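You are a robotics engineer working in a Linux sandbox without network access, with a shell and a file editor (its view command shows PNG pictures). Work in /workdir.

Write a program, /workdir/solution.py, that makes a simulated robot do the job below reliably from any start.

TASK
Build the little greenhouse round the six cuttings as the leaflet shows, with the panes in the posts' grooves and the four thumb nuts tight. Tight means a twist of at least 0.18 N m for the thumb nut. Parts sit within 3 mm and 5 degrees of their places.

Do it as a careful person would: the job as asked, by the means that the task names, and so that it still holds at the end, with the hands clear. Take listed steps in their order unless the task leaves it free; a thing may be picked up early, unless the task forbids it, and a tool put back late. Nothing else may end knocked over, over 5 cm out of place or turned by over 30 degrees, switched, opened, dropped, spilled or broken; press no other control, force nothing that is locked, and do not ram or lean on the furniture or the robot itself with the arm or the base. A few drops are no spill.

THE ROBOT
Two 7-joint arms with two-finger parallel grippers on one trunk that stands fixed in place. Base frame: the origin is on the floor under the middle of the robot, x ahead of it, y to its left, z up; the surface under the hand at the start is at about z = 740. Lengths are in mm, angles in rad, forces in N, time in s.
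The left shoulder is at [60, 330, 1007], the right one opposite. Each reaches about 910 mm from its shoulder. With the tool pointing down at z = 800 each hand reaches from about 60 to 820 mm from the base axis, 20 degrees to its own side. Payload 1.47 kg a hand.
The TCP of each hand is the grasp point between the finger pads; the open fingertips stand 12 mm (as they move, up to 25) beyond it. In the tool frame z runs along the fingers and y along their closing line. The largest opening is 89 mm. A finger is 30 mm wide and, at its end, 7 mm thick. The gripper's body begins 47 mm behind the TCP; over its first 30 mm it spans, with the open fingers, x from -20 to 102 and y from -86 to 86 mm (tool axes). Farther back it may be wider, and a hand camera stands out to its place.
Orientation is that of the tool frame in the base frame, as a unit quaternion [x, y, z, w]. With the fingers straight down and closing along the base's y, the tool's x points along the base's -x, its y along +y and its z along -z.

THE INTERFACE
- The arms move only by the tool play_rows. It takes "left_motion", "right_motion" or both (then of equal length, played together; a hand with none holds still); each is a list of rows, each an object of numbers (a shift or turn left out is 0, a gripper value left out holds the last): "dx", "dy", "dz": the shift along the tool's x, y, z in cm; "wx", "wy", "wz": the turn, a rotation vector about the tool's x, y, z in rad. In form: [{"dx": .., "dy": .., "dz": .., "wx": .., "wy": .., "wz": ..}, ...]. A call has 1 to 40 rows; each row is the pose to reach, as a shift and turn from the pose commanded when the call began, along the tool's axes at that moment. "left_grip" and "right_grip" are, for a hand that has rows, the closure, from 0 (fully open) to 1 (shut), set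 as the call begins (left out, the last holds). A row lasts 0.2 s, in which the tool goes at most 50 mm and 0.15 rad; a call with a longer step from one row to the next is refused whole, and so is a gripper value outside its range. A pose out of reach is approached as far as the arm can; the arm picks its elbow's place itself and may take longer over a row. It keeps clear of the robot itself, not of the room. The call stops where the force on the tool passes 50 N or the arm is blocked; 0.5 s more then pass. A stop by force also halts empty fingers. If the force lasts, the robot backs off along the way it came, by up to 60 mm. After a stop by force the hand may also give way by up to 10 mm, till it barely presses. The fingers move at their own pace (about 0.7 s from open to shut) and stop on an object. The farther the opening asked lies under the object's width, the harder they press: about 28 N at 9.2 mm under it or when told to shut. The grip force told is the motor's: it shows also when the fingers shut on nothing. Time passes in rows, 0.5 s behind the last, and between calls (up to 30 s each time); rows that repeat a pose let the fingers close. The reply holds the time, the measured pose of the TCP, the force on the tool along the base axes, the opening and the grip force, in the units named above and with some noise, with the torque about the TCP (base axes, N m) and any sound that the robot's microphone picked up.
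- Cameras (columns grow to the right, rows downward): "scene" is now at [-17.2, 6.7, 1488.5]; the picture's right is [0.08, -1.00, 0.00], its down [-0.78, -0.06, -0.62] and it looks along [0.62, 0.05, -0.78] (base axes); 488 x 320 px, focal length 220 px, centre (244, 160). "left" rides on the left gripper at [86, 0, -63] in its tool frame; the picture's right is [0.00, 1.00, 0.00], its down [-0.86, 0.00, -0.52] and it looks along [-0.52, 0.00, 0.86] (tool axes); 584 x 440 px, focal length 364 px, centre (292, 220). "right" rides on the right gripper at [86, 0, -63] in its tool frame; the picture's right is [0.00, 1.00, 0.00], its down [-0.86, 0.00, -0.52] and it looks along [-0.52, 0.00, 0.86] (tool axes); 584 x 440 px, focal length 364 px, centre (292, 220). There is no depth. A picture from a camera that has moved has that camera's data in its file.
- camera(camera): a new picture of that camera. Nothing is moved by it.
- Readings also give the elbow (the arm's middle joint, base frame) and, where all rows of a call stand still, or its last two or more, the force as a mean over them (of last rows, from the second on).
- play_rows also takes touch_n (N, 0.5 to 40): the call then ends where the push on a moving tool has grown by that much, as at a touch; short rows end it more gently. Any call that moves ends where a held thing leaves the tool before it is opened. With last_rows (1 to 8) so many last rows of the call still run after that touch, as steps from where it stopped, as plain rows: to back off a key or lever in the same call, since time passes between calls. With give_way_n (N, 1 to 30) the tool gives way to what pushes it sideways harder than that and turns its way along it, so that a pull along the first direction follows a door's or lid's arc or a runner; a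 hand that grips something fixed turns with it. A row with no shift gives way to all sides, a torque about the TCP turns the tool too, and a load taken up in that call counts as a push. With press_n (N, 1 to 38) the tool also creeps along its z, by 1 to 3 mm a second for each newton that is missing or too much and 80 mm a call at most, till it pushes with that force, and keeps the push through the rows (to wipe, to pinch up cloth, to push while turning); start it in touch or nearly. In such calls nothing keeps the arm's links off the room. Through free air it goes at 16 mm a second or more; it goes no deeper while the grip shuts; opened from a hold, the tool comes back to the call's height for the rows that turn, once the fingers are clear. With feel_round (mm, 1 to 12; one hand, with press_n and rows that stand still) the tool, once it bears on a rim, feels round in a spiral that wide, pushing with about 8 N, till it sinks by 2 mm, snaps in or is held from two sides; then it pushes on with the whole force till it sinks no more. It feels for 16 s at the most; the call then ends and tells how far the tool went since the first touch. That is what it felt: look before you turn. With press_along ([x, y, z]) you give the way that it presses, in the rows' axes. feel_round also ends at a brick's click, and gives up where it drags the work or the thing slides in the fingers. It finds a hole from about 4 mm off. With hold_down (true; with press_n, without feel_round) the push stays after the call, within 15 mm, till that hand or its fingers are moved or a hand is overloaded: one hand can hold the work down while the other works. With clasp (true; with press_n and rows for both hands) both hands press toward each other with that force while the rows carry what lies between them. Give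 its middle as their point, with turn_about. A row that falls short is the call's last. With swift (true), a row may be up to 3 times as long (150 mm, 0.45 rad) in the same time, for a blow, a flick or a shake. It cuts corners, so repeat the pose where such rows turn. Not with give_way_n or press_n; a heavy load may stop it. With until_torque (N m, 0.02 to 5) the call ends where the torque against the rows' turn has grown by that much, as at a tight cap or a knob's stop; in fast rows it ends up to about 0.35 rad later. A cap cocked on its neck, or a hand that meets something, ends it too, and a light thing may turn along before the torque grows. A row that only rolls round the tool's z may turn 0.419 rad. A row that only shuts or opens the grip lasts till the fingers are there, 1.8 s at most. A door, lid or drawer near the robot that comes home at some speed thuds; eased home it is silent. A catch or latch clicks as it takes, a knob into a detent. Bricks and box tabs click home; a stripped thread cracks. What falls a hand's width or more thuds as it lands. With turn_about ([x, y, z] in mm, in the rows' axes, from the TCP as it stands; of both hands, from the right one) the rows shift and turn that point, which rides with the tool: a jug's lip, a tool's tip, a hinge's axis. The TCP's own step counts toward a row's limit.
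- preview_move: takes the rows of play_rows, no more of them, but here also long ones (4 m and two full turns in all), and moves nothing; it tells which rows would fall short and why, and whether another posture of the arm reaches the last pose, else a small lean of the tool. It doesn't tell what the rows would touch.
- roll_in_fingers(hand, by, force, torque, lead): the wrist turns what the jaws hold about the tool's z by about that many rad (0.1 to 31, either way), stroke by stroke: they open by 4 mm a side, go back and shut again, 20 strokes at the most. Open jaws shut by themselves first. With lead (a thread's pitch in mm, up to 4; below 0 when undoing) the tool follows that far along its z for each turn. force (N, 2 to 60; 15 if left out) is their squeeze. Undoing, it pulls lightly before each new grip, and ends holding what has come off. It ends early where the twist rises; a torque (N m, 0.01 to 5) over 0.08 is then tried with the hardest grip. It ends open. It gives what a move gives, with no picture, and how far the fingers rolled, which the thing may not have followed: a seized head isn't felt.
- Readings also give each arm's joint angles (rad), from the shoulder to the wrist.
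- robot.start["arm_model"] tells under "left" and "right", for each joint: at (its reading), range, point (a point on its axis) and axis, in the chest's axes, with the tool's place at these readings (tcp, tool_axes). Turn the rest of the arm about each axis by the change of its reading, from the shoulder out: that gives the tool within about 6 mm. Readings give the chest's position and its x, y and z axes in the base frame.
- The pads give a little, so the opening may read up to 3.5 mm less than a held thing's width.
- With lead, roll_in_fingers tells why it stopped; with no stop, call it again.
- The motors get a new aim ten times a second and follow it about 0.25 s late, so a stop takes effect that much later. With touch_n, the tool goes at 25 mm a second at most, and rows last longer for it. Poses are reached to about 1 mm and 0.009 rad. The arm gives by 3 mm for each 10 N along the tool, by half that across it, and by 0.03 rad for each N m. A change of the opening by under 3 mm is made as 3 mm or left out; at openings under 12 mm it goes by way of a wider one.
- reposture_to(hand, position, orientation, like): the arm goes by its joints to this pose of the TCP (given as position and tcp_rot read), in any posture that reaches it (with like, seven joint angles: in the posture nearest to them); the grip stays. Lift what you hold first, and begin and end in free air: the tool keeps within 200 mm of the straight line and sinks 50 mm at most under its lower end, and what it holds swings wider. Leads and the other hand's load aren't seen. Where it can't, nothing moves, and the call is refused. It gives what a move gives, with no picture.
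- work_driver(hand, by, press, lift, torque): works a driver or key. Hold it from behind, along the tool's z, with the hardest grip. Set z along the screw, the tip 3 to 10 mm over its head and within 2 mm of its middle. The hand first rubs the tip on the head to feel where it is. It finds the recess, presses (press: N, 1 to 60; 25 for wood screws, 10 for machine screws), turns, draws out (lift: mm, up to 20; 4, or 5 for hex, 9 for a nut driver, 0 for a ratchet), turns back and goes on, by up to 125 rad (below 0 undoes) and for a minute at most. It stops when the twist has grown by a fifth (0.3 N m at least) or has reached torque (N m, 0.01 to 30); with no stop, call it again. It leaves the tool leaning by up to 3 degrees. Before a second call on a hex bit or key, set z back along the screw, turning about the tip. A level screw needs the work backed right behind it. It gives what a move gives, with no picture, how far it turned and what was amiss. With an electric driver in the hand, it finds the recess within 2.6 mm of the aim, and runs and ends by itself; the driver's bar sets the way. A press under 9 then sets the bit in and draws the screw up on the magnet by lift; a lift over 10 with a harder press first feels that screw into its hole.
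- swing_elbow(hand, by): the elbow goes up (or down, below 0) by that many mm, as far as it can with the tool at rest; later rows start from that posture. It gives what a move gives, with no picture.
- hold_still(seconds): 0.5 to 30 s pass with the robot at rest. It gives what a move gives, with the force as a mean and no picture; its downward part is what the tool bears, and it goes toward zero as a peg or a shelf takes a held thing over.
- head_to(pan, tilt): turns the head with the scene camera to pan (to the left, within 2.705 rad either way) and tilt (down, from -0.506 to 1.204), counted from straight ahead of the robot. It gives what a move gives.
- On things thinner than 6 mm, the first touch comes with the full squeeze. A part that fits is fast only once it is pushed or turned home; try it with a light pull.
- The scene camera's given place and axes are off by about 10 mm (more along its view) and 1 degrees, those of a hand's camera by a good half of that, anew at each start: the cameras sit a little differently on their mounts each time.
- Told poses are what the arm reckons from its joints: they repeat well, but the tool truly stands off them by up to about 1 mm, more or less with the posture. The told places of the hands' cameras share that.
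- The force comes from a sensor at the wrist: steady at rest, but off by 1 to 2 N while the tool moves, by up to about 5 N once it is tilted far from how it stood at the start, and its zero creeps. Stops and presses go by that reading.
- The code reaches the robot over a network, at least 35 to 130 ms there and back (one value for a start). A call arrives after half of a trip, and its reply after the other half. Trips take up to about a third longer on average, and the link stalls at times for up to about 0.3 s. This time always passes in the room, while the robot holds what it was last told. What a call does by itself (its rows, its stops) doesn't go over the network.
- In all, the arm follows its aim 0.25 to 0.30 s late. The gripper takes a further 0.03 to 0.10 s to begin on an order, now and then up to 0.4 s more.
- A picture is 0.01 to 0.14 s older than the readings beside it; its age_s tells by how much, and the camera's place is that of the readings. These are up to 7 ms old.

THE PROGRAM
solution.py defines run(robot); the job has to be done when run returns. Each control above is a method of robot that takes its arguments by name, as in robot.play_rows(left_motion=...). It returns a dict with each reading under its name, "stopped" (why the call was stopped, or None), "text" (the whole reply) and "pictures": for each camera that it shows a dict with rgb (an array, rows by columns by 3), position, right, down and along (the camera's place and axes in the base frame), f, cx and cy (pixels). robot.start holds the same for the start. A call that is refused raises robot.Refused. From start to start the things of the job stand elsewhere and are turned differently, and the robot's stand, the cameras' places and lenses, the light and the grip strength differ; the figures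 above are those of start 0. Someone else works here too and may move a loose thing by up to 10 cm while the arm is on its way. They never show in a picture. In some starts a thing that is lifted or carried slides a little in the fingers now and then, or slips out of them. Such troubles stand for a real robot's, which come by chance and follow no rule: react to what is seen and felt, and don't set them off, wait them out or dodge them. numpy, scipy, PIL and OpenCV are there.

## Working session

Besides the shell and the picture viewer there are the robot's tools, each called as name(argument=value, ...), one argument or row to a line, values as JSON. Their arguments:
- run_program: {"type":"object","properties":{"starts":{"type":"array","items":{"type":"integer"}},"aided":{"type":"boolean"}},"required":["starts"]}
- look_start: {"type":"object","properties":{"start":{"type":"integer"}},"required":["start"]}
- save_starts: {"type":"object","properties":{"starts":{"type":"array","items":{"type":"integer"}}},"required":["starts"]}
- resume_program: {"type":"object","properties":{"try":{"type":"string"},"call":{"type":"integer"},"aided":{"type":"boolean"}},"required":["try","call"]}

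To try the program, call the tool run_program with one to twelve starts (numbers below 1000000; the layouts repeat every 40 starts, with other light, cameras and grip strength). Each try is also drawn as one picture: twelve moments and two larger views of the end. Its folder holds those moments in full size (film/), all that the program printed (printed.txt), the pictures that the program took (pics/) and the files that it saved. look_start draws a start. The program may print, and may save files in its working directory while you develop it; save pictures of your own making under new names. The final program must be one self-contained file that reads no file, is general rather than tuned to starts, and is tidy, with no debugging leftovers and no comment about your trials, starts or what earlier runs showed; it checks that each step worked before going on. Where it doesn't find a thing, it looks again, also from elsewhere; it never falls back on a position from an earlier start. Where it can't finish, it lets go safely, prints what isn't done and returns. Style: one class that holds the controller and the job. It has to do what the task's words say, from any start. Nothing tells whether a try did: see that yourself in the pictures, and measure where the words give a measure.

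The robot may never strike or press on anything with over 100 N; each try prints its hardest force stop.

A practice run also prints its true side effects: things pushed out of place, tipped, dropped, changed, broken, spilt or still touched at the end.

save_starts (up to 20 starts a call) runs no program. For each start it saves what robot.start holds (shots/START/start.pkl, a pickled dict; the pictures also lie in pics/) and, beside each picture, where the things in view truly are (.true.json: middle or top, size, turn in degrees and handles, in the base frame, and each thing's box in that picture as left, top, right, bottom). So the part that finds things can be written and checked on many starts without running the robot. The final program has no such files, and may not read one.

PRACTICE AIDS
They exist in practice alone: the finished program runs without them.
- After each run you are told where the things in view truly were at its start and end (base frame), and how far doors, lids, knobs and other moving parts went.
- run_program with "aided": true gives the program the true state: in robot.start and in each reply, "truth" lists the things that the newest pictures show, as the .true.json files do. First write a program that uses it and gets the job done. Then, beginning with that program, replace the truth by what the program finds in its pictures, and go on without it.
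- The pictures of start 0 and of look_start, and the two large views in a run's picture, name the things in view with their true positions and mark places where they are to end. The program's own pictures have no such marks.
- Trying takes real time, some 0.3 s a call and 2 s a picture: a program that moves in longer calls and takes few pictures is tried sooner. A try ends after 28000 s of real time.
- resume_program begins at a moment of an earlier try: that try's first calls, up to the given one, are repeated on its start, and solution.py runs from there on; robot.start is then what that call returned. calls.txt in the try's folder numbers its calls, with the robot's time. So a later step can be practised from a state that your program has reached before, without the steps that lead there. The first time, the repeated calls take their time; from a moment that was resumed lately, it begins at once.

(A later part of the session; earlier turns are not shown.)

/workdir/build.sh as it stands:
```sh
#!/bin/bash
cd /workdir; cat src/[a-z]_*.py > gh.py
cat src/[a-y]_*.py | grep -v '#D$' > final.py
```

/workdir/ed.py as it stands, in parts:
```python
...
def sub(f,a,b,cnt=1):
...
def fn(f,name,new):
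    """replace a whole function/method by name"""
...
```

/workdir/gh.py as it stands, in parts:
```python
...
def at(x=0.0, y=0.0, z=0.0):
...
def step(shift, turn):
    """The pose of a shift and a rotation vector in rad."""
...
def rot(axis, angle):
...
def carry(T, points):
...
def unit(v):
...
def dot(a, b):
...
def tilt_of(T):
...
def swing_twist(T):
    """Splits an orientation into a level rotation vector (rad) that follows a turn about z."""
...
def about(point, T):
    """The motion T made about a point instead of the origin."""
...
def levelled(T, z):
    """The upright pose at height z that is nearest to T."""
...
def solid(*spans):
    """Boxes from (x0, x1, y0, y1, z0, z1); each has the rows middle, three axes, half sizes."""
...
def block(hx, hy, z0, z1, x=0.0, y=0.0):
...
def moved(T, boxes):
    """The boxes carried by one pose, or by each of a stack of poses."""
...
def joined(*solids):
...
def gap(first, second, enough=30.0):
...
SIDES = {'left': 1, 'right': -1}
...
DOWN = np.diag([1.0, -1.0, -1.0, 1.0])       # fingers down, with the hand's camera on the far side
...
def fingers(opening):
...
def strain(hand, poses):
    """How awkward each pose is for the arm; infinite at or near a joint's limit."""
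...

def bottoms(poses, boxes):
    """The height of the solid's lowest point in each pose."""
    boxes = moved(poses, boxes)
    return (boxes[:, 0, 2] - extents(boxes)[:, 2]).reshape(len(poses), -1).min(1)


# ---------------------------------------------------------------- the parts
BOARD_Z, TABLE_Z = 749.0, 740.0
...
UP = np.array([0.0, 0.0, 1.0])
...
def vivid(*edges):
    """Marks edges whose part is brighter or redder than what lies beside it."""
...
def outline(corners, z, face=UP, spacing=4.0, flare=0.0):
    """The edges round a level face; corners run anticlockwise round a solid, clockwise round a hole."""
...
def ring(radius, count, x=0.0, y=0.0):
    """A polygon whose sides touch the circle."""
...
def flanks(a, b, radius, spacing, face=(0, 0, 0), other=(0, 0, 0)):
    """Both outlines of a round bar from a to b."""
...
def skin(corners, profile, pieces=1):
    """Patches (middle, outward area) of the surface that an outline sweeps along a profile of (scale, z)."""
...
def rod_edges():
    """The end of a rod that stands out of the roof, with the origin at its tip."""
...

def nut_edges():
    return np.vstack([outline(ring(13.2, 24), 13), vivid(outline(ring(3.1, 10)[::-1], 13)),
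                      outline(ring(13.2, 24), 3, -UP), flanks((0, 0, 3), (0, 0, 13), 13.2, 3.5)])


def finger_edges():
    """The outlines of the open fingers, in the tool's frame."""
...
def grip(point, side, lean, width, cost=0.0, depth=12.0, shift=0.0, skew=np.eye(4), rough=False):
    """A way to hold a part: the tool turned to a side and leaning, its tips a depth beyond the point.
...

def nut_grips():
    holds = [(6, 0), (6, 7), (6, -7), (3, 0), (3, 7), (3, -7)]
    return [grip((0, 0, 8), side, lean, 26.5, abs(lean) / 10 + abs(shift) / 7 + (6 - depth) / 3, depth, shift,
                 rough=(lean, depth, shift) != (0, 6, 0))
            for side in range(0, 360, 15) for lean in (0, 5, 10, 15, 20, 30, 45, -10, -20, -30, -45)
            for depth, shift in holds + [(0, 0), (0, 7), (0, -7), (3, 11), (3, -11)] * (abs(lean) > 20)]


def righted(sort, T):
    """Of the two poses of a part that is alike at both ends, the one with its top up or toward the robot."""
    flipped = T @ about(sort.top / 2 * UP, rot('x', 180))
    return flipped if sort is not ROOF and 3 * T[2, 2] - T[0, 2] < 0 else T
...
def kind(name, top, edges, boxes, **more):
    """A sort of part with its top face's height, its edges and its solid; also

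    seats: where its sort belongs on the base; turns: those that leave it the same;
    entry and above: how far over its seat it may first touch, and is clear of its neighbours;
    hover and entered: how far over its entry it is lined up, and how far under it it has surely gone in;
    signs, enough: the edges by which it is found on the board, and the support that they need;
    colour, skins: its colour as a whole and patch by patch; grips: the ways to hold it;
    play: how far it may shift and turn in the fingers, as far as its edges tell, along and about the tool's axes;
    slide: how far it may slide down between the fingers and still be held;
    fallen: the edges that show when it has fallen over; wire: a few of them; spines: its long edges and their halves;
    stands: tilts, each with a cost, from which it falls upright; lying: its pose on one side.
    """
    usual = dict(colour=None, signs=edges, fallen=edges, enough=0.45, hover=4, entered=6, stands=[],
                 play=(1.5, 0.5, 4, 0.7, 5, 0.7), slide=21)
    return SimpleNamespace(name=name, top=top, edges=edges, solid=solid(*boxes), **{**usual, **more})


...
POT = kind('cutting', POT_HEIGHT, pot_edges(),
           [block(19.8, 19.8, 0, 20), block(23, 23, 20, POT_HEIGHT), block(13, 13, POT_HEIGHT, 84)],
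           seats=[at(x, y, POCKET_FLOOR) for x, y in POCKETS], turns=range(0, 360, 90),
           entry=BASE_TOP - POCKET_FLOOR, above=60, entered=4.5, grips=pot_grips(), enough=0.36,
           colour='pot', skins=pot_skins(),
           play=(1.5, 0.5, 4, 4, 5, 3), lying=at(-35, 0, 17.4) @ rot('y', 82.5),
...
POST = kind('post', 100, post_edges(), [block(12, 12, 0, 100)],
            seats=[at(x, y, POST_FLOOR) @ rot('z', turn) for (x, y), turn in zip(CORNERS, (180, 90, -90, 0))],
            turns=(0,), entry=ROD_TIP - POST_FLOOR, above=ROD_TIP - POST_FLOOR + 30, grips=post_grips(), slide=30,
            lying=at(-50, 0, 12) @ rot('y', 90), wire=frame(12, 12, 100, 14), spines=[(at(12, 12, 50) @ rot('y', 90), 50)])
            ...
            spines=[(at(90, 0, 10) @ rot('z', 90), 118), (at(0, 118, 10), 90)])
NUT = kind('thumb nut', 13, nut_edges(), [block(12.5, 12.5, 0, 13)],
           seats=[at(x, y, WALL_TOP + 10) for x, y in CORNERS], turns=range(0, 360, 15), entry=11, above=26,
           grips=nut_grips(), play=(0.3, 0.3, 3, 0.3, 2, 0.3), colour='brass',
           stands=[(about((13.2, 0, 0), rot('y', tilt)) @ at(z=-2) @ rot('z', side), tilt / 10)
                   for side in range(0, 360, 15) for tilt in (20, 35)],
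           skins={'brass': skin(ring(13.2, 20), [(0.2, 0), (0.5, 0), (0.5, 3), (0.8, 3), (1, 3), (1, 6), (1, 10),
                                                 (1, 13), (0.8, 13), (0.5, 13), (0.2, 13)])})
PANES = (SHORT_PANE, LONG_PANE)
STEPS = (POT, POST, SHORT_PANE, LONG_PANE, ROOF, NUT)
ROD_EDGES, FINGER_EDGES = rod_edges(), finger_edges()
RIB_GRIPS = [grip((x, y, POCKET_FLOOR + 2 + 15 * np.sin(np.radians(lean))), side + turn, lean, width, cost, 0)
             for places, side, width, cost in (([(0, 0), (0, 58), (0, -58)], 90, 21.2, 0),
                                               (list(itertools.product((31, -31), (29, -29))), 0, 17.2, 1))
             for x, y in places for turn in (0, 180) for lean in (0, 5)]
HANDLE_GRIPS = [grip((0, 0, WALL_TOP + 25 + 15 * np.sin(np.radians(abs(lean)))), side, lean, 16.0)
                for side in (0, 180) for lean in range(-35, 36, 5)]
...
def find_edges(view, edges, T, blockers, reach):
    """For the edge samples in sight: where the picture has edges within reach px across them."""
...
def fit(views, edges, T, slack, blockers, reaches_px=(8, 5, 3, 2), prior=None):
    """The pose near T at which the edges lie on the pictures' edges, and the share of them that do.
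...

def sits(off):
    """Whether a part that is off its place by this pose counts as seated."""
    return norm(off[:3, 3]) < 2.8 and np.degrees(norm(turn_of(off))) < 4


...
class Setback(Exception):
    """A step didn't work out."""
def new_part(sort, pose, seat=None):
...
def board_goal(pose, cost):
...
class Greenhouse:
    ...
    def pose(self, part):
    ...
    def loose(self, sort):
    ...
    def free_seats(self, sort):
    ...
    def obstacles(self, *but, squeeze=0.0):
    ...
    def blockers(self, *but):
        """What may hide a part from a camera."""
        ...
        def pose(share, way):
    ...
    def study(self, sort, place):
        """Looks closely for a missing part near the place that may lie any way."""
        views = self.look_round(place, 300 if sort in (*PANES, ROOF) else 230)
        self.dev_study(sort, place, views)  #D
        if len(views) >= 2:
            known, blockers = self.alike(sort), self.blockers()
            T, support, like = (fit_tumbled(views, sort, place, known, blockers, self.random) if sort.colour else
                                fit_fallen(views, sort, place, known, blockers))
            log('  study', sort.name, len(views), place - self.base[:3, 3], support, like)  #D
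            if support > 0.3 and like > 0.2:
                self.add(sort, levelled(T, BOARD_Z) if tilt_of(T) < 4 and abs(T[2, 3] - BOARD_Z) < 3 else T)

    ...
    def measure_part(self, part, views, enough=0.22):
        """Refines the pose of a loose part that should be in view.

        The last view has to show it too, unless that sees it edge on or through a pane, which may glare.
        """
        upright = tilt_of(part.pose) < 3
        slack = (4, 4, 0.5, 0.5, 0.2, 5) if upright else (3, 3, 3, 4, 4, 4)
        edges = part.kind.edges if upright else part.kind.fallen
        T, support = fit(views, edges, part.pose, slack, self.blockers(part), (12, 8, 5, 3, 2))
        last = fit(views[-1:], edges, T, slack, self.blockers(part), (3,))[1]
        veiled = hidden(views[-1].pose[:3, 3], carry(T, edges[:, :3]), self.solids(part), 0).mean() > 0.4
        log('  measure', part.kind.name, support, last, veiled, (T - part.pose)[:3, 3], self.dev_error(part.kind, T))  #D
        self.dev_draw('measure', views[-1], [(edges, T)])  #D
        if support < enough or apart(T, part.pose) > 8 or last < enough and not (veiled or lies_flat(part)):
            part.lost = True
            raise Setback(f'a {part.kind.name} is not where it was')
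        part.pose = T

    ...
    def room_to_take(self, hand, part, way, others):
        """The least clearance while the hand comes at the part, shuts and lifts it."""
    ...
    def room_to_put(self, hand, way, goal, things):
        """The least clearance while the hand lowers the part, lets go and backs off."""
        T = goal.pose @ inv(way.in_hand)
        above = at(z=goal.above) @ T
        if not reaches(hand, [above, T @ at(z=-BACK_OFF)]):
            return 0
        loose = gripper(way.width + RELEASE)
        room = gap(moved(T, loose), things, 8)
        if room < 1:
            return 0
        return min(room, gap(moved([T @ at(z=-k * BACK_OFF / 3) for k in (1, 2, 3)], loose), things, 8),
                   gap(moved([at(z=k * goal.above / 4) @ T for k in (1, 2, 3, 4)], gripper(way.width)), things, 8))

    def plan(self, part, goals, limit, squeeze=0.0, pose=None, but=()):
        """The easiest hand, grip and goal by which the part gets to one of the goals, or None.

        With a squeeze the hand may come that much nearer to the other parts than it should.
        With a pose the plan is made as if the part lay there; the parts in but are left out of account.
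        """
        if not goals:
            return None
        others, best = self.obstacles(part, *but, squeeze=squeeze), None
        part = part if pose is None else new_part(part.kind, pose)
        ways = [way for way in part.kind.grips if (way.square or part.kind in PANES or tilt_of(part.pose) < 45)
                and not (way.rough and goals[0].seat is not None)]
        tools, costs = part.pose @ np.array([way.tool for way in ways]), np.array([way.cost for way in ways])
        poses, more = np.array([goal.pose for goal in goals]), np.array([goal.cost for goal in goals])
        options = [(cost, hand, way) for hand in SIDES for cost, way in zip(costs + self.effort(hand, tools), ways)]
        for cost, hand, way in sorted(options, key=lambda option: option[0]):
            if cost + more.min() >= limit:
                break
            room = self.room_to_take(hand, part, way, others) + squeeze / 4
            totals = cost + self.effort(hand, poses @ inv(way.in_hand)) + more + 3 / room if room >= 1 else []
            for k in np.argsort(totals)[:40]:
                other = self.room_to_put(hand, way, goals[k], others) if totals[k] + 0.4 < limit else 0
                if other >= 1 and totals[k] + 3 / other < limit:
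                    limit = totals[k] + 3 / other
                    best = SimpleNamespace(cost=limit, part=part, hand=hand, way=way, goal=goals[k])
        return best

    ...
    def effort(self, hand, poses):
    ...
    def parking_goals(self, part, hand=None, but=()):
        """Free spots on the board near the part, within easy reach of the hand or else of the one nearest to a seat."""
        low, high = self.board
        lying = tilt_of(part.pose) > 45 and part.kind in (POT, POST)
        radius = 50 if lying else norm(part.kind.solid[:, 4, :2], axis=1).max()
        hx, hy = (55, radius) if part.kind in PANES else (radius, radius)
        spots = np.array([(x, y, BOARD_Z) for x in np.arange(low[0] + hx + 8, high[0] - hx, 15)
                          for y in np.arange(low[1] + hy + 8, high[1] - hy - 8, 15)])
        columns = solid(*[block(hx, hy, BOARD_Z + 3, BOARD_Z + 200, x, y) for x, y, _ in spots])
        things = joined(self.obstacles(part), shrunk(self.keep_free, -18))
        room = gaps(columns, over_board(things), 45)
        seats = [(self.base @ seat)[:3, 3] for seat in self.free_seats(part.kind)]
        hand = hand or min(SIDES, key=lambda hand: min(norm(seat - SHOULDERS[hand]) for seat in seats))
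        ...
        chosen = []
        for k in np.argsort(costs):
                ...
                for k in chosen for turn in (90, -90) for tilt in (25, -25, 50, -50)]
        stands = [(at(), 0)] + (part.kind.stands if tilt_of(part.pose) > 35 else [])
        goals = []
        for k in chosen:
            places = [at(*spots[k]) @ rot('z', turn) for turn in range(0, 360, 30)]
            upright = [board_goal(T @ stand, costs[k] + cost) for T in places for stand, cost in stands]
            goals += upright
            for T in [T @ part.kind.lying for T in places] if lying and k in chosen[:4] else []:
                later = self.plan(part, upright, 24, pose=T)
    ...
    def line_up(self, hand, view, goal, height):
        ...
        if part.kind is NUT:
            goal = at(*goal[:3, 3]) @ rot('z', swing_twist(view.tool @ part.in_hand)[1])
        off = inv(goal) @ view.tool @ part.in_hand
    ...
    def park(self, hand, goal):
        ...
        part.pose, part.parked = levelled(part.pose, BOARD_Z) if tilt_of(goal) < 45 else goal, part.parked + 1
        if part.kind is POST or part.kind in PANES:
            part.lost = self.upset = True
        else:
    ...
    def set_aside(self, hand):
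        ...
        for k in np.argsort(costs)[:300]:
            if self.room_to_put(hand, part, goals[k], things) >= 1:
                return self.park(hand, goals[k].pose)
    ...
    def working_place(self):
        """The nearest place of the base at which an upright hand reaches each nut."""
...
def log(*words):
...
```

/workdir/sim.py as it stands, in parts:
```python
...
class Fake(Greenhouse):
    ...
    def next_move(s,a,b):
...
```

```bash
cd /workdir; sed -n 284,312p src/e_job.py; echo ------; cat t28.py; echo ------; cat src/z_dev.py; cat ed.py
```

```text
            if apart(self.tcp(hand), home) > 20:
                self.go(hand, home)
            if self.winding(hand) > 20:
                log('  unwind', hand, np.degrees(self.now[hand + '_joint angles']))  #D
                self.call('reposture_to', hand=hand, position=self.now[hand + '_position'],
                          orientation=self.now[hand + '_tcp_rot'], like=REST_POSTURE)

    # ------------------------------------------------------------ looking

    def snap(self, hand):
        """A picture from the hand's camera; its tool is the most exact reading of the tool's pose."""
        view = make_view(self.call('camera', camera=hand)['pictures'][hand], self.mount[hand], self.balance[hand])
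        view.tool = view.told @ inv(LENS)
        view.fingers = moved(view.tool, fingers(self.now[hand + '_grip_width']))
        self.dev_view(hand, view)  #D
        return view

    def viewpoint(self, hand, point, distance, turn, slant):
        """A pose of the tool from which its camera sees the point, leaning no more than it must; or None.

        With no slant the camera looks straight down; with the camera's own slant the fingers do.
        """
        toward, things = at(*point) @ rot('z', bearing(point - SHOULDERS[hand])), self.obstacles()
        for tilt in (0, 10, -10, 20, -20, 30, 40):
            T = toward @ rot('y', -tilt) @ rot('z', turn) @ rot('y', slant) @ at(z=distance) @ NADIR @ inv(LENS)
            if reaches(hand, [T, T @ at(z=10)]) and gap(moved(T, gripper(OPEN)), things) > 15:
                return T
        return None

------
from z import *
from t27 import pic
import re
def rim(z): return np.vstack([outline(ring(13.2,24),13),outline(ring(13.2,24),z,-UP),flanks((0,0,z),(0,0,13),13.2,3.5)])
RIM=rim(4)
holes=np.vstack([outline(ring(3.05,10)[::-1],13),outline(ring(3.05,10)[::-1],0,-UP)]); holes[:,9:12]=holes[:,6:9]+1e-3*holes[:,9:12]
col=np.vstack([outline(ring(6.5,20),z) for z in (0,4)]); col[:,6:9]=col[:,9:12]
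MARKS=np.vstack([vivid(holes),col]); OVER=about(8.5*UP,rot('x',180)); BODY=solid(block(11,11,5.5,11.5))
def test(views,T,bl):
    T,s=fit(views,RIM,T,(4,4,3,4,4,4),bl,(12,8,5,3,2))
    s3=fit(views,rim(3),T,(4,4,3,4,4,4),bl,(3,2))[1]
    sc=[]
    for P in (T,T@OVER):
        S=[find_edges(v,MARKS,P,joined(bl,moved(P,BODY)),2) for v in views]
        sc.append(sum((x.strength.max(1)-0.3).sum() for x in S if x))
    return T,round(s,2),round(s3,2),np.round(sc,1)
if __name__=='__main__':
  for n,px in ((846,(282,203)),(849,(282,265)),(862,(287,220)),(864,(270,222)),(867,(265,270)),(860,(272,222)),(833,(288,214))):
    w=pic('51:327',n); ray=w.pose[:3,:3]@np.r_[(np.array(px)-w.centre)/w.f,1]; c=w.pose[:3,3]+ray*(756-w.pose[2,3])/ray[2]
    T,*r=test([w],at(c[0],c[1],749),solid()); print(n,T[:3,3].round(1),*r)
  R=[]
  for d in sorted(glob.glob('/workdir/runs/04[4-7]_*')+glob.glob('/workdir/runs/050_*')):
    run=d.split('/')[-1].replace('_start',':'); V=load(run); N=sorted(V)
    L=open(d+'/log.txt').read().split('\n')
    ns=[int(l.split()[0]) for l in L if ' measure thumb nut' in l]
    for n in ns:
        if n not in V: continue
        v=V[n]; i=N.index(n); w=view_of(v)
        nuts=[T for k,T,s in v['parts'] if k=='thumb nut' and not s]
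        T=min(nuts,key=lambda T:apart(T,w.tool)); 
        if not 40<apart(T,w.tool)<110: continue
        vs=[w]
        u=V[N[i-1]]
        if u['hand']==v['hand'] and apart(u['tool'],w.tool)<8 : vs.insert(0,view_of(u))
        bl=joined(moved(v['base'],BASE.solid),*[moved(P,KIND[k].solid) for k,P,s in v['parts'] if P is not T and 'pane' not in k])
        T2,s,s3,sc=test(vs,T,bl); R.append((sc[0]-sc[1],run,n,len(vs),round(tilt_of(T)),s,s3,sc,(T2-T)[:3,3].round(1)))
  R.sort(key=lambda r:r[0]); print(len(R),np.mean([r[5] for r in R]),np.mean([r[6] for r in R]))
  for r in R[:14]+R[len(R)//2:][:2]: print(*r[1:])
------


# ======== development only
import pickle, os, time, re
np.set_printoptions(linewidth=220, suppress=True, precision=2)
DEV = SimpleNamespace(file=None, truth=[], calls=0, pics=0, draw=True, job=None, max_setbacks=3, cheat=True, drop=None, drop_at=None, rng=np.random.default_rng(5), setbacks=0)


def log(*words):
    text = ' '.join('%.2f' % w if isinstance(w, float) else str(w) for w in words)
    text = re.sub(r'stopped in row (\d+) \(\w+ hand\): the force on the tool changed[^\[]*?(line[^\[]*?)?(?= -?\d|$| \[)', r'touch@\1', text)
    text = re.sub(r' +', ' ', text).replace('[ ', '[').replace(' ]', ']')
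    if DEV.file is None:
        print(text)
    else:
        DEV.file.write('%d %.0fs %s\n' % (DEV.calls, DEV.job.now.get('clock', 0), text)); DEV.file.flush()


class Proxy:
    def __init__(self, robot):
        self.r, self.start, self.Refused = robot, robot.start, robot.Refused

    def __getattr__(self, name):
        def call(**k):
            DEV.calls += 1
            out = getattr(self.r, name)(**k)
            DEV.pics += len(out.get('pictures') or {})
            if name != 'camera':
                with open('joints.txt', 'a') as f:
                    for h in SIDES:
                        if h + '_motion' in k or k.get('hand') == h:
                            f.write('%d %s %s %s %s\n' % (DEV.calls, h, np.round(out[h + '_position']), np.round(np.degrees(out[h + '_joint angles'])), np.round(out[h + '_elbow'])))
            if out.get('truth'):
                DEV.truth = out['truth']
            if out.get('stopped') and 'touch_n' not in k:
                log('    stop', name, out['stopped'])
            if out.get('sound'):
                log('    sound', out['sound'])
            return out
        return call


def dev_error(self, sort, T):
    c = carry(T, [0, 0, {'cutting': 42, 'roof': 16}.get(sort.name, sort.top / 2)])
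    near = [t for t in DEV.truth if sort.name in t['name']]
    if not near:
        return ''
    t = min(near, key=lambda t: norm(c - t['centre']))
    period = {'cutting': 90, 'post': 360, 'thumb nut': 1}.get(sort.name, 180)
    yaw = wrap(bearing(T[:3, 0]) + (90 if sort is ROOF else 0) - t['yaw'], period)
    return 'err %s yaw %.0f tilt %.0f/%.0f' % (np.round(c - t['centre'], 1), yaw, tilt_of(T), t['tilt']) if norm(c - t['centre']) < 40 else 'err far'


def dev_draw(self, tag, view, items):
    if not DEV.draw:
        return
    im = np.clip(view.image, 0, 255).astype('u1').copy()
    for edges, T in items:
        P, _, _, s = facing(view.pose[:3, 3], edges, T)
        for u in project(view, P[s])[0]:
            if abs(u).max() < 3000:
                cv2.circle(im, tuple(np.round(u * 16).astype(int).tolist()), 9, (255, 0, 0), -1, cv2.LINE_AA, 4)
    cv2.imwrite('o%03d_%s.jpg' % (DEV.calls, tag), im[:, :, ::-1], [cv2.IMWRITE_JPEG_QUALITY, 90])


def light(view):
    return SimpleNamespace(**{**vars(view), 'slopes': None, 'image': view.image.astype(np.float16)})


def dev_study(self, sort, place, views):
    pickle.dump((sort.name, place, [light(v) for v in views], DEV.truth, self.blockers()), open('study%03d.pkl' % DEV.calls, 'wb'))


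def dev_setback(self, trouble):
    DEV.setbacks += 1
    if DEV.setbacks > DEV.max_setbacks or str(trouble).endswith(('was not found', 'next part')) and DEV.setbacks > 0 and getattr(DEV, 'last', 0) == str(trouble):
        raise RuntimeError('too many: %s' % trouble)
    DEV.last = str(trouble)
    if 0:
        raise RuntimeError('too many: %s' % trouble)


def dev_refind(self):
    for part in [p for p in self.parts if p.lost and DEV.truth]:
        k = part.kind
        others = [carry(self.pose(p), [0, 0, {'cutting': 42, 'roof': 16}.get(k.name, k.top / 2)]) for p in self.parts if p.kind is k and p is not part]
        near = [t for t in DEV.truth if k.name in t['name'] and all(norm(c - t['centre']) > 12 for c in others) and norm((t['centre'] - part.pose[:3, 3])[:2]) < 200]
        log('TRUE', [(t['centre'], t['yaw'], t['tilt']) for t in near])


def dev_view(self, hand, view):
    with open('views.pkl', 'ab') as f:
        part = self.held[hand]
        pickle.dump(dict(n=DEV.calls, hand=hand, pose=view.pose, tool=view.tool, balance=self.balance[hand], w=self.now[hand + '_grip_width'], base=self.base, truth=DEV.truth,
                         held=part and (part.kind.name, part.in_hand),
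                         parts=[(p.kind.name, self.pose(p), p.seat is not None) for p in self.parts]), f)


def dev_route(self, hand, start, goal, way, poses, things):
    part = self.held[hand]
    if apart(start, goal) > 100:
        h = bottoms(poses @ part.in_hand, part.kind.solid) - BOARD_Z
        log('  route', 'low' if len(way) > 2 else 'HIGH', len(poses), 'harm %.0f' % self.harm(hand, poses, things), np.round(h[::3]).astype(int))


real_take, real_play = Greenhouse.take, Greenhouse.play


def take(self, hand, part, way):
    DEV.drop_at = None
    real_take(self, hand, part, way)
    plan = (DEV.drop or {}).get(part.kind.name)
    if isinstance(plan, list):
        DEV.drop_at = plan.pop(0) if plan else None
    elif plan and DEV.rng.random() < plan:
        DEV.drop_at = int(DEV.rng.integers(3, 32))


def play(self, hand, poses, start=None, opening=None, **options):
    part, poses = self.held[hand], list(poses)
    if part is None or DEV.drop_at is None or options or opening is not None:
        DEV.drop_at = None if options else DEV.drop_at
        return real_play(self, hand, poses, start, opening, **options)
    if len(poses) < DEV.drop_at:
        DEV.drop_at -= len(poses)
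        return real_play(self, hand, poses, start)
    real_play(self, hand, poses[:DEV.drop_at], start)
    DEV.drop_at, self.held[hand], part.pose, part.lost = None, None, self.tcp(hand) @ part.in_hand, True
    real_play(self, hand, [self.tcp(hand)] * 4, opening=part.width + 14)
    log('DROP', part.kind.name, part.pose[:3, 3] - self.base[:3, 3], tilt_of(part.pose))
    raise Setback(f'a {part.kind.name} was dropped')


for f in (take, play, dev_route, dev_error, dev_draw, dev_study, dev_setback, dev_view, dev_refind):
    setattr(Greenhouse, f.__name__, f)


def dev_save(job, name):
    saved = {key: value for key, value in vars(job).items() if key != 'robot'}
    saved['now'] = {key: value for key, value in job.now.items() if key != 'pictures'}
    saved['parts'] = [SimpleNamespace(**{**vars(p), 'kind': p.kind.name, 'seat': None if p.seat is None else [s is p.seat for s in p.kind.seats].index(True)}) for p in job.parts]
    saved['held'] = {h: p and [q is p for q in job.parts].index(True) for h, p in job.held.items()}
    saved['counts'] = DEV.calls, DEV.pics
    pickle.dump(saved, open(name, 'wb'))


def dev_load(job, state):
    saved = pickle.load(open(state, 'rb'))
    DEV.calls, DEV.pics = saved.pop('counts')
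    vars(job).update(saved)
    for part in job.parts:
        part.kind = next(k for k in STEPS if k.name == part.kind)
        part.seat = None if part.seat is None else part.kind.seats[part.seat]
    job.held = {h: None if k is None else job.parts[k] for h, k in job.held.items()}
    if job.board:
        job.fixtures = joined(job.fixtures[:1], furniture(*job.board), job.fixtures[9:])


def dev_run(robot, first=0, last=99, state=None, script=None, **options):
    vars(DEV).update(options)
    DEV.rng = np.random.default_rng(options.get('seed', int(robot.start['left_position'][0] * 10)))
    job = DEV.job = Greenhouse(Proxy(robot))
    DEV.file = open('log.txt', 'w')
    DEV.t_shut, DEV.p_shut = 0, 0
    if state:
        dev_load(job, state)
    try:
        if script:
            import exp
            eval(script, vars(exp), {'job': job})
        for k, stage in list(enumerate(job.stages()))[first:last + 1]:
            t = time.process_time()
            stage()
            dev_save(job, 'state%d.pkl' % k)
            log('== stage', k, 'done; cpu %.0f' % (time.process_time() - t))
        print('ok')
    except Exception as e:
        import traceback
        DEV.file.write(traceback.format_exc()); DEV.file.flush()
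        print('FAILED', repr(e)[:200])
    dev_save(job, 'end.pkl')
    print('calls', DEV.calls)
A='/workdir/src/a_geo.py'; B='/workdir/src/b_parts.py'; C='/workdir/src/c_sight.py'; J='/workdir/src/e_job.py'; Z='/workdir/src/z_dev.py'
def sub(f,a,b,cnt=1):
    s=open(f).read(); assert a in s,(f,a); open(f,'w').write(s.replace(a,b,cnt))
def fn(f,name,new):
    """replace a whole function/method by name"""
    import re
    s=open(f).read(); m=re.search(r'^( *)(@staticmethod\n *)?def %s\('%name,s,re.M); assert m,name
    ind=m.group(1); rest=s[m.end():]
    e=re.search(r'\n\n+(?=%s(?:def |class |@|# -|[A-Z_]+[ ,])|def |class |[A-Z_]+[ ,])'%ind,rest)
    end=m.end()+(e.start()+1 if e else len(rest))
    new=new.strip('\n')+'\n' if new.strip() else ''
    tail=s[end:] if new else s[end:].lstrip('\n')
    open(f,'w').write(s[:m.start()]+new+tail)
```

```bash
cd /workdir; for d in runs/04[0-9]_* runs/050_*; do [ -f $d/log.txt ] || continue; s=$(grep -c " SLIP " $d/log.txt); c=$(grep -c "  *shut " $d/log.txt); b=$(grep -c SETBACK $d/log.txt); echo -n "${d#runs/}:$s/$c/$b "; done; echo; grep -h " SLIP " runs/04[0-9]_*/log.txt runs/050_*/log.txt | awk '{print $4}' | sort | uniq -c; cat sim.py | head -80; grep -n "^def " exp.py
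```

```text
040_start211:0/0/0 041_start211:0/0/0 042_start211:0/0/0 043_start211:0/0/0 044_start245:1/25/1 044_start247:0/26/3 044_start248:0/24/0 044_start256:1/24/1 045_start249:0/13/4 045_start252:1/21/9 045_start254:0/18/14 045_start255:0/22/14 046_start259:0/4/11 046_start260:0/18/2 046_start262:3/25/13 046_start263:2/32/23 047_start265:0/22/0 047_start267:1/11/12 047_start269:0/21/1 047_start270:0/22/0 047_start275:0/25/1 047_start299:0/20/0 048_start267:1/8/3 049_start267:0/0/2 050_start266:0/23/2 050_start276:2/25/9 050_start277:1/28/3 050_start281:0/24/0 050_start282:0/22/1 050_start283:2/28/2 050_start286:0/23/0 050_start296:0/23/0 050_start304:1/26/2 050_start308:0/25/9 
      4 cutting
      2 long
      3 post
      2 short
      5 thumb
import sys,time,gh
from gh import *
from lay import things
class Fake(Greenhouse):
    def __init__(s,n):
        s.T={h:at(330,500*SIDES[h],1080)@DOWN for h in SIDES}
        super().__init__(SimpleNamespace(start={})); s.out=[]
        T=things(n); X0,Y0=max([t['centre'][:2] for t in T if 'post' in t['name']],key=lambda c:c[1]); xb,yb=X0+135,Y0-405
        s.base=s.base_home=at(xb,yb,749); low=np.array([xb-204,yb-450.]); high=np.array([xb+300,yb+450.]); s.board=low,high
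        beside = [(low[0], high[0], y, y + way * 400, TABLE_Z, TABLE_Z + height) for way, rim in ((-1, low[1]), (1, high[1])) for y, height in ((rim + 95 * way, 68), (rim + 120 * way, 110))]
        s.fixtures=joined(furniture(low,high),moved(at(xb+152,yb,749)@rot('y',20),solid((-2,150,-212,212,-20,235))))
        for t in T:
            k=[k for k in STEPS if k.name in t['name']]
            if not k: continue
            k=k[0]; y=t['yaw']; r=(y+45)%90-45
            R=rot('z',y-90*(k is ROOF))
            if t['tilt']: R=rot('y',-t['tilt']) if k is NUT else rot('z',r)@rot('x',t['tilt']) if t['tilt']>45 else rot('x',t['tilt'])@rot('z',r)
            P=at(*t['centre'])@R@at(z=-t['size'][2]/2)
            if not t['tilt']: P[2,3]=749
            s.parts.append(SimpleNamespace(kind=k,pose=P,seat=None,lost=False,parked=0,in_hand=None,width=None))
            if k in PANES: s.holders.append(P); s.fixtures=joined(s.fixtures,moved(P,solid(*[block(8,10,0,22,q*k.solid[0,4,0]*2/3) for q in (1,-1)])))
        while len(s.loose(NUT))<4:
            P=at(xb+s.random.uniform(-190,100),yb+s.random.uniform(-440,440),749) if len(s.loose(NUT))<3 else at(xb+s.random.uniform(-20,100),yb-s.random.uniform(150,190),749)
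            if gap(moved(at(z=3)@P,NUT.solid),s.obstacles())>2.9 and gap(moved(P,NUT.solid),joined(s.solids(),moved(s.base,BASE.solid)))>12: s.parts.append(SimpleNamespace(kind=NUT,pose=P,seat=None,lost=False,parked=0,in_hand=None,width=None))
        s.out.append('%d (%d,%d)'%(n,xb,yb))
    def tcp(s,h): return s.T[h]
    def winding(s,h): return 0
    def roll(s,h): return arm_state(h,s.T[h])[2][0]
    def play(s,h,poses,start=None,opening=None,**k):
        if opening: s.opening[h]=opening
        poses=list(poses)
        if poses: s.T[h]=poses[-1]
    def dev_setback(s,t): raise RuntimeError(t)
    def next_move(s,a,b):
        if len(s.out)>22: raise Setback('loop')
        return super().next_move(a,b)
    def carry_out(s,m):
        h,p,w,g=m.hand,m.part,m.way,m.goal
        s.travel(h,p.pose@w.tool@at(z=-BACK_OFF),s.opening_for(p,w)); sk=np.degrees(norm(turn_of(w.in_hand@w.tool)))
        s.T[h]=p.pose@w.tool; s.held[h],p.in_hand,p.width=p,w.in_hand,w.width
        s.travel(h,at(z=g.above if g.seat is not None else 16)@g.pose@inv(w.in_hand)); s.held[h]=None; p.seat=g.seat; p.pose=g.pose if g.seat is not None or tilt_of(g.pose)>45 else levelled(g.pose,BOARD_Z); p.parked+=g.seat is None
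        s.T[h]=g.pose@inv(w.in_hand)@at(z=-BACK_OFF); s.opening[h]=w.width+RELEASE
        if g.seat is None or m.cost>6 or abs(w.lean)>15 or sk>1 or p.kind in PANES+(ROOF,):
            s.out.append('%s%s%s%d%s:%.0f'%({'cutting':'c','post':'p','short pane':'S','long pane':'L','roof':'R','thumb nut':'n'}[p.kind.name],('_' if tilt_of(g.pose)>45 else '*%d'%tilt_of(g.pose)) if g.seat is None else '',h[0],w.lean,'~%d'%round(sk) if sk>1 else '',m.cost))
    def slide_base(s,goal,grips,ease=0):
        h,w=s.pinch_for(goal,grips); s.out.append('drag%d'%apart(goal,s.base)); 
        if gap(moved([at(z=3)@goal,at(z=3,x=(goal-s.base)[0,3]/2)@s.base],BASE.solid),s.solids(*[p for p in s.parts if p.seat is not None]))<3: s.out.append('HIT!')
        s.base=goal
import os
if not os.environ.get('V'): gh.log=gh.print=lambda *a:None
def main():
  for n in (map(int,sys.argv[1:]) if sys.argv[1:] else range(40)):
    j=Fake(n); t=time.time()
    try:
        for st in j.stages()[1:-1]: st()
    except (Setback,RuntimeError) as e: j.out.append('FAIL '+str(e))
    print(' '.join(j.out),'%.0fs'%(time.time()-t),flush=True)
if __name__=='__main__': main()
3:def truth(name,near):
6:def drop(job,hand):
10:def e1(job):
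18:def flat(t):
20:def e2(job):
38:def e3(job):
45:def e10(job):
62:def e11(job):
76:def e12(job):
```

```bash
cd /workdir; cat > p1.py <<'EOF'
from ed import *
fn(B,'nut_edges','''
def nut_rim():
    return np.vstack([outline(ring(13.2, 24), 13), outline(ring(13.2, 24), 4, -UP), flanks((0, 0, 4), (0, 0, 13), 13.2, 3.5)])


def nut_holes():
    """Both ends of the nut's hole; each shows only from its own side."""
    holes = np.vstack([outline(ring(3.05, 10)[::-1], 13), outline(ring(3.05, 10)[::-1], 0, -UP)])
    holes[:, 9:12] = holes[:, 6:9] + 1e-3 * holes[:, 9:12]
    return vivid(holes)


def nut_collar():
    """The rims of the collar under the nut, where its wall is in sight."""
    collar = np.vstack([outline(ring(6.5, 20), z) for z in (0, 4)])
    collar[:, 6:9] = collar[:, 9:12]
    return collar
''')
fn(B,'nut_grips','''
def nut_grips():
    """Ways to hold a nut by its rim: from its top, from its side if it stands on edge, and from its underside."""
    holds = [(6, 0), (6, 7), (6, -7), (3, 0), (3, 3), (3, 7), (3, -7)]
    corners = [(0, 0), (0, 7), (0, -7), (3, 11), (3, -11)]
    leans = [0, 5, 10, 15, 20, 30, 45, -10, -20, -30, -45]
    return [grip((0, 0, z), side, over + lean, 26.5, abs(lean) / 10 + abs(shift) / 7 + (6 - depth) / 3, depth, shift,
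                 rough=(over, lean, depth, shift) != (0, 0, 6, 0))
            for over, z, more in ((0, 8, [60, 75]), (180, 5.5, [-5])) for side in range(0, 360, 15) for lean in leans + more
            for depth, shift in holds + corners * (abs(lean) > 20)]
''')
sub(B,"""    stands: tilts, each with a cost, from which it falls upright; lying: its pose on one side.
""","""    stands: tilts, each with a cost, from which it falls upright; lying: its pose on one side.
""")
sub(B,"NUT = kind('thumb nut', 13, nut_edges(), [block(12.5, 12.5, 0, 13)],","NUT = kind('thumb nut', 13, np.vstack([nut_rim(), nut_holes()]), [block(12.5, 12.5, 0, 13)],")
sub(B,"""skin(ring(13.2, 20), [(0.2, 0), (0.5, 0), (0.5, 3), (0.8, 3), (1, 3), (1, 6), (1, 10),""","""skin(ring(13.2, 20), [(0.2, 0), (0.5, 0), (0.5, 4), (0.8, 4), (1, 4), (1, 7), (1, 10),""")
sub(B,"ROD_EDGES, FINGER_EDGES = rod_edges(), finger_edges()\n","""ROD_EDGES, FINGER_EDGES = rod_edges(), finger_edges()
NUT_RIM, NUT_MARKS, NUT_CORE = nut_rim(), np.vstack([nut_holes(), nut_collar()]), solid(block(11, 11, 5.5, 11.5))
NUT_OVER = about(8.5 * UP, rot('x', 180))
NUT_HALFWAY = [(rot('y', tilt) @ at(-13.2, 0, -13) @ rot('z', side), cost)
               for tilt, cost in ((90, 10), (97, 11), (104, 13)) for side in range(0, 360, 15)] + [(at(z=13) @ rot('x', 180), 28)]
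""")
sub(C,'''def sits(off):''','''def turned_over(views, T, blockers):
    """The pose of a nut that shows its hole and collar the other way round than in the pose T; else None."""
    def score(pose):
        sights = [find_edges(view, NUT_MARKS, pose, joined(blockers, moved(pose, NUT_CORE)), 2) for view in views]
        return sum((s.strength.max(1) - 0.3).sum() for s in sights if s)

    T = fit(views, NUT_RIM, T, (4, 4, 3, 4, 4, 4), blockers, (12, 8, 5, 3, 2))[0]
    log('  way up', tilt_of(T), score(T), score(T @ NUT_OVER))  #D
    return T @ NUT_OVER if score(T @ NUT_OVER) > max(score(T), 0) + 4 else None


def sits(off):''')
sub(J,'''        upright = tilt_of(part.pose) < 3
''','''        other = turned_over(views, part.pose, self.blockers(part)) if part.kind is NUT else None
        if other is not None:
            part.pose = other
            raise Setback('a thumb nut lies the other way up')
        upright = tilt_of(part.pose) < 3
''')
sub(J,'''            log('  study', sort.name''','''            other = turned_over(views, T, blockers) if sort is NUT else None
            T = T if other is None else other
            log('  study', sort.name''')
sub(J,"lying = tilt_of(part.pose) > 45 and part.kind in (POT, POST)\n        radius = 50 if lying else","lying = tilt_of(part.pose) > 45 and part.kind in (POT, POST, NUT)\n        radius = 50 if lying else")
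sub(J,"""        stands = [(at(), 0)] + (part.kind.stands if tilt_of(part.pose) > 35 else [])
""","""        stands = [(at(), 0)] + (part.kind.stands if tilt_of(part.pose) > 35 else [])
        if part.kind is NUT and tilt_of(part.pose) > 110:
            stands = NUT_HALFWAY
""")
sub(J,"for T in [T @ part.kind.lying for T in places] if lying and k in chosen[:4] else []:","for T in [T @ part.kind.lying for T in places] if lying and part.kind is not NUT and k in chosen[:4] else []:")
sub(J,"goal = at(*goal[:3, 3]) @ rot('z', swing_twist(view.tool @ part.in_hand)[1])","goal = goal @ rot('z', swing_twist(inv(goal) @ view.tool @ part.in_hand)[1])")
sub(J,"        if part.kind is POST or part.kind in PANES:\n            part.lost","        if part.kind in (POST, *PANES) or part.kind is NUT and tilt_of(goal) > 45:\n            part.lost")
sub(J,"if self.room_to_put(hand, part, goals[k], things) >= 1:","if self.room_to_put(hand, part, board_goal(at(z=6) @ goals[k].pose, 0), things) >= 1:")
EOF
python3 p1.py; ./build.sh; sed -i 's/def next_move(s,a,b):/def next_move(s,a,b,but=()):/; s/return super().next_move(a,b)/return super().next_move(a,b,but)/' sim.py
cat > t29.py <<'EOF'
from sim import *
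import sys
gh.log=lambda *a:None
def roofed(n):
    j=Fake(n); j.base=j.working_place()
    for k in STEPS[:-1]:
        for p,s in zip(j.loose(k),k.seats): p.seat=s
    return j
rng=np.random.default_rng(1)
for n in map(int,sys.argv[1:]):
    j=roofed(n); j.parts=[p for p in j.parts if p.kind is not NUT]
    while True:
        xy=j.base[:2,3]+rng.uniform((-130,-300),(130,300))
        P=at(*xy,762)@rot('z',rng.uniform(0,360))@rot('x',180)
        if gap(moved(at(z=1)@P,NUT.solid),j.obstacles())>0.5: break
    p=new_part(NUT,P); j.parts.append(p); out=[n,(xy-j.base[:2,3]).round()]
    for _ in range(5):
        t=time.time(); m=j.next_move([p],j.free_seats(NUT))
        if m is None: out.append('NONE'); break
        out.append('%s lean %d pick %d put %d tilt %d cost %.0f/%.1f (%.0fs)'%(m.hand[0],m.way.lean,tilt_of(p.pose@m.way.tool@DOWN),tilt_of(m.goal.pose@inv(m.way.in_hand)@DOWN),tilt_of(m.goal.pose),m.cost,m.way.cost,time.time()-t))
        if m.goal.seat is not None: break
        g=m.goal.pose; tl=tilt_of(g)
        p.pose=levelled(g,BOARD_Z) if tl<45 else g if tl>150 else about(carry(g,(0,0,8)),step((0,0,0),-unit(swing_twist(g)[0])*np.radians(tl-90)))@g
        if 45<tl<150: p.pose[2,3]=749+13.2
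        p.parked+=1
    print(*out,sep=' | ',flush=True)
EOF
python3 t29.py 0 1 2 3 4 5 6 7 8 9
```

```text
0 | [  3. 270.] | NONE
1 | [ 117. -113.] | NONE
2 | [-123.  152.] | r lean 200 pick 20 put 63 tilt 97 cost 23/3.0 (4s) | l lean 60 pick 30 put 25 tilt 35 cost 15/7.0 (0s) | l lean 0 pick 0 put 0 tilt 0 cost 3/0.0 (1s)
3 | [-44. 173.] | r lean 210 pick 30 put 52 tilt 97 cost 27/5.0 (11s) | l lean 60 pick 29 put 24 tilt 35 cost 15/7.0 (1s) | l lean 0 pick 0 put 0 tilt 0 cost 3/0.0 (1s)
4 | [ -12. -220.] | l lean 135 pick 45 put 31 tilt 104 cost 28/7.5 (12s) | r lean 60 pick 29 put 24 tilt 35 cost 15/7.0 (1s) | r lean 0 pick 0 put 0 tilt 0 cost 3/0.0 (1s)
5 | [ -77. -143.] | NONE
6 | [120. 135.] | l lean 150 pick 29 put 53 tilt 97 cost 28/5.0 (3s) | l lean 60 pick 29 put 25 tilt 35 cost 17/9.0 (1s) | l lean 0 pick 0 put 0 tilt 0 cost 3/0.0 (1s)
7 | [ -58. -204.] | r lean 170 pick 10 put 66 tilt 104 cost 28/2.4 (20s) | l lean 60 pick 29 put 24 tilt 35 cost 15/7.0 (1s) | l lean 0 pick 0 put 0 tilt 0 cost 3/0.0 (1s)
8 | [   4. -230.] | l lean 210 pick 29 put 52 tilt 97 cost 27/5.0 (24s) | r lean 60 pick 30 put 25 tilt 35 cost 15/7.0 (1s) | r lean 0 pick 0 put 0 tilt 0 cost 3/0.0 (1s)
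9 | [-120.   17.] | l lean 150 pick 29 put 53 tilt 97 cost 24/4.0 (1s) | r lean 60 pick 29 put 24 tilt 35 cost 15/7.0 (1s) | r lean 0 pick 0 put 0 tilt 0 cost 3/0.0 (1s)
```

```bash
cd /workdir; cat > t30.py <<'EOF'
from sim import *
gh.log=lambda *a:None
def roofed(n):
    j=Fake(n); j.base=j.working_place()
    for k in STEPS[:-1]:
        for p,s in zip(j.loose(k),k.seats): p.seat=s
    j.parts=[p for p in j.parts if p.kind is not NUT]
    return j
if __name__=='__main__':
  for n,xy in ((0,(3,270)),(1,(117,-113)),(5,(-77,-143))):
    j=roofed(n); P=at(*(j.base[:2,3]+xy),762)@rot('x',180); p=new_part(NUT,P); j.parts.append(p)
    print(n,j.base[:3,3],j.board)
    goals=j.parking_goals(p); print({tuple(np.round(g.pose[:2,3]/30)*30) for g in goals if tilt_of(g.pose)>150})
    others=j.obstacles(p)
    for h in SIDES:
        ok=[w for w in NUT.grips if np.isfinite(strain(h,P@w.tool))[0] and strain(h,P@w.tool)[0]<20 and j.room_to_take(h,p,w,others)>=1]
        print(h,len(ok),sorted({(w.lean,round(w.cost,1)) for w in ok})[:14])
EOF
python3 t30.py
```

```text
0 [600.  65. 749.] (array([ 411., -385.]), array([915., 515.]))
{(np.float64(540.0), np.float64(360.0)), (np.float64(660.0), np.float64(300.0)), (np.float64(570.0), np.float64(300.0)), (np.float64(570.0), np.float64(390.0)), (np.float64(630.0), np.float64(390.0)), (np.float64(600.0), np.float64(330.0))}
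left 527 [(150, 5.6), (150, 6.0), (160, 4.0), (170, 2.0), (170, 2.4), (170, 3.0), (175, 1.5), (175, 1.9), (175, 2.5), (180, 0.0), (180, 1.0), (180, 1.4), (180, 2.0), (185, 1.5)]
right 0 []
1 [620.  15. 749.] (array([ 511., -435.]), array([1015.,  465.]))
{(np.float64(660.0), np.float64(270.0)), (np.float64(690.0), np.float64(300.0)), (np.float64(600.0), np.float64(270.0)), (np.float64(570.0), np.float64(240.0)), (np.float64(630.0), np.float64(240.0)), (np.float64(690.0), np.float64(240.0))}
left 0 []
right 0 []
5 [615. -35. 749.] (array([ 511., -485.]), array([1015.,  415.]))
{(np.float64(600.0), np.float64(-420.0)), (np.float64(600.0), np.float64(-240.0)), (np.float64(570.0), np.float64(-270.0)), (np.float64(570.0), np.float64(-390.0)), (np.float64(570.0), np.float64(-330.0)), (np.float64(600.0), np.float64(-300.0))}
left 0 []
right 1 [(225, 7.5)]
```

```bash
cd /workdir; cat > p2.py <<'EOF'
from ed import *
fn(A,'bottoms','''
def bottoms(poses, boxes):
    """The height of the solid's lowest point in each pose."""
    heights = np.einsum('ni,mki->nmk', poses[:, 2, :3], boxes[:, :4], optimize=True)
    return poses[:, 2, 3] + (heights[..., 0] - dot(abs(heights[..., 1:]), boxes[:, 4])).min(1)
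''')
sub(J,'''            totals = cost + self.effort(hand, poses @ inv(way.in_hand)) + more + 3 / room if room >= 1 else []
            for k in np.argsort(totals)[:40]:
''','''            if room < 1:
                continue
            ends = poses @ inv(way.in_hand)
            usable = (cost + more < limit) & (bottoms(ends, fingers(way.width)[::7]) > BOARD_Z + 1)
            totals = np.full(len(goals), np.inf)
            totals[usable] = cost + self.effort(hand, ends[usable]) + more[usable] + 3 / room
            for k in np.argsort(totals)[:40]:
''')
EOF
python3 p2.py; ./build.sh; python3 t29.py 0 1 2 3 4 5 6 7 8 9
```

```text
0 | [  3. 270.] | l lean 170 pick 10 put 66 tilt 104 cost 28/2.4 (5s) | NONE
1 | [ 117. -113.] | NONE
2 | [-123.  152.] | r lean 200 pick 20 put 63 tilt 97 cost 23/3.0 (2s) | l lean 60 pick 30 put 25 tilt 35 cost 15/7.0 (0s) | l lean 0 pick 0 put 0 tilt 0 cost 3/0.0 (1s)
3 | [-44. 173.] | l lean 170 pick 10 put 66 tilt 104 cost 28/2.4 (1s) | NONE
4 | [ -12. -220.] | l lean 135 pick 45 put 31 tilt 104 cost 28/7.5 (4s) | r lean 60 pick 29 put 24 tilt 35 cost 15/7.0 (0s) | r lean 0 pick 0 put 0 tilt 0 cost 3/0.0 (1s)
5 | [ -77. -143.] | r lean 225 pick 44 put 31 tilt 104 cost 30/7.5 (1s) | l lean 60 pick 30 put 25 tilt 35 cost 17/7.0 (0s) | r lean 0 pick 0 put 0 tilt 0 cost 3/0.0 (1s)
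6 | [120. 135.] | l lean 170 pick 10 put 66 tilt 104 cost 28/2.4 (1s) | l lean 75 pick 15 put 40 tilt 35 cost 18/8.9 (1s) | l lean 0 pick 0 put 0 tilt 0 cost 3/0.0 (1s)
7 | [ -58. -204.] | l lean 185 pick 4 put 71 tilt 104 cost 27/2.5 (4s) | r lean 60 pick 30 put 24 tilt 35 cost 16/7.0 (0s) | l lean 0 pick 0 put 0 tilt 0 cost 3/0.0 (1s)
8 | [   4. -230.] | l lean 225 pick 44 put 31 tilt 104 cost 29/7.5 (3s) | r lean 60 pick 30 put 24 tilt 35 cost 15/7.0 (0s) | r lean 0 pick 0 put 0 tilt 0 cost 3/0.0 (1s)
9 | [-120.   17.] | l lean 150 pick 29 put 53 tilt 97 cost 24/4.0 (1s) | r lean 60 pick 29 put 24 tilt 35 cost 15/7.0 (0s) | r lean 0 pick 0 put 0 tilt 0 cost 3/0.0 (1s)
```

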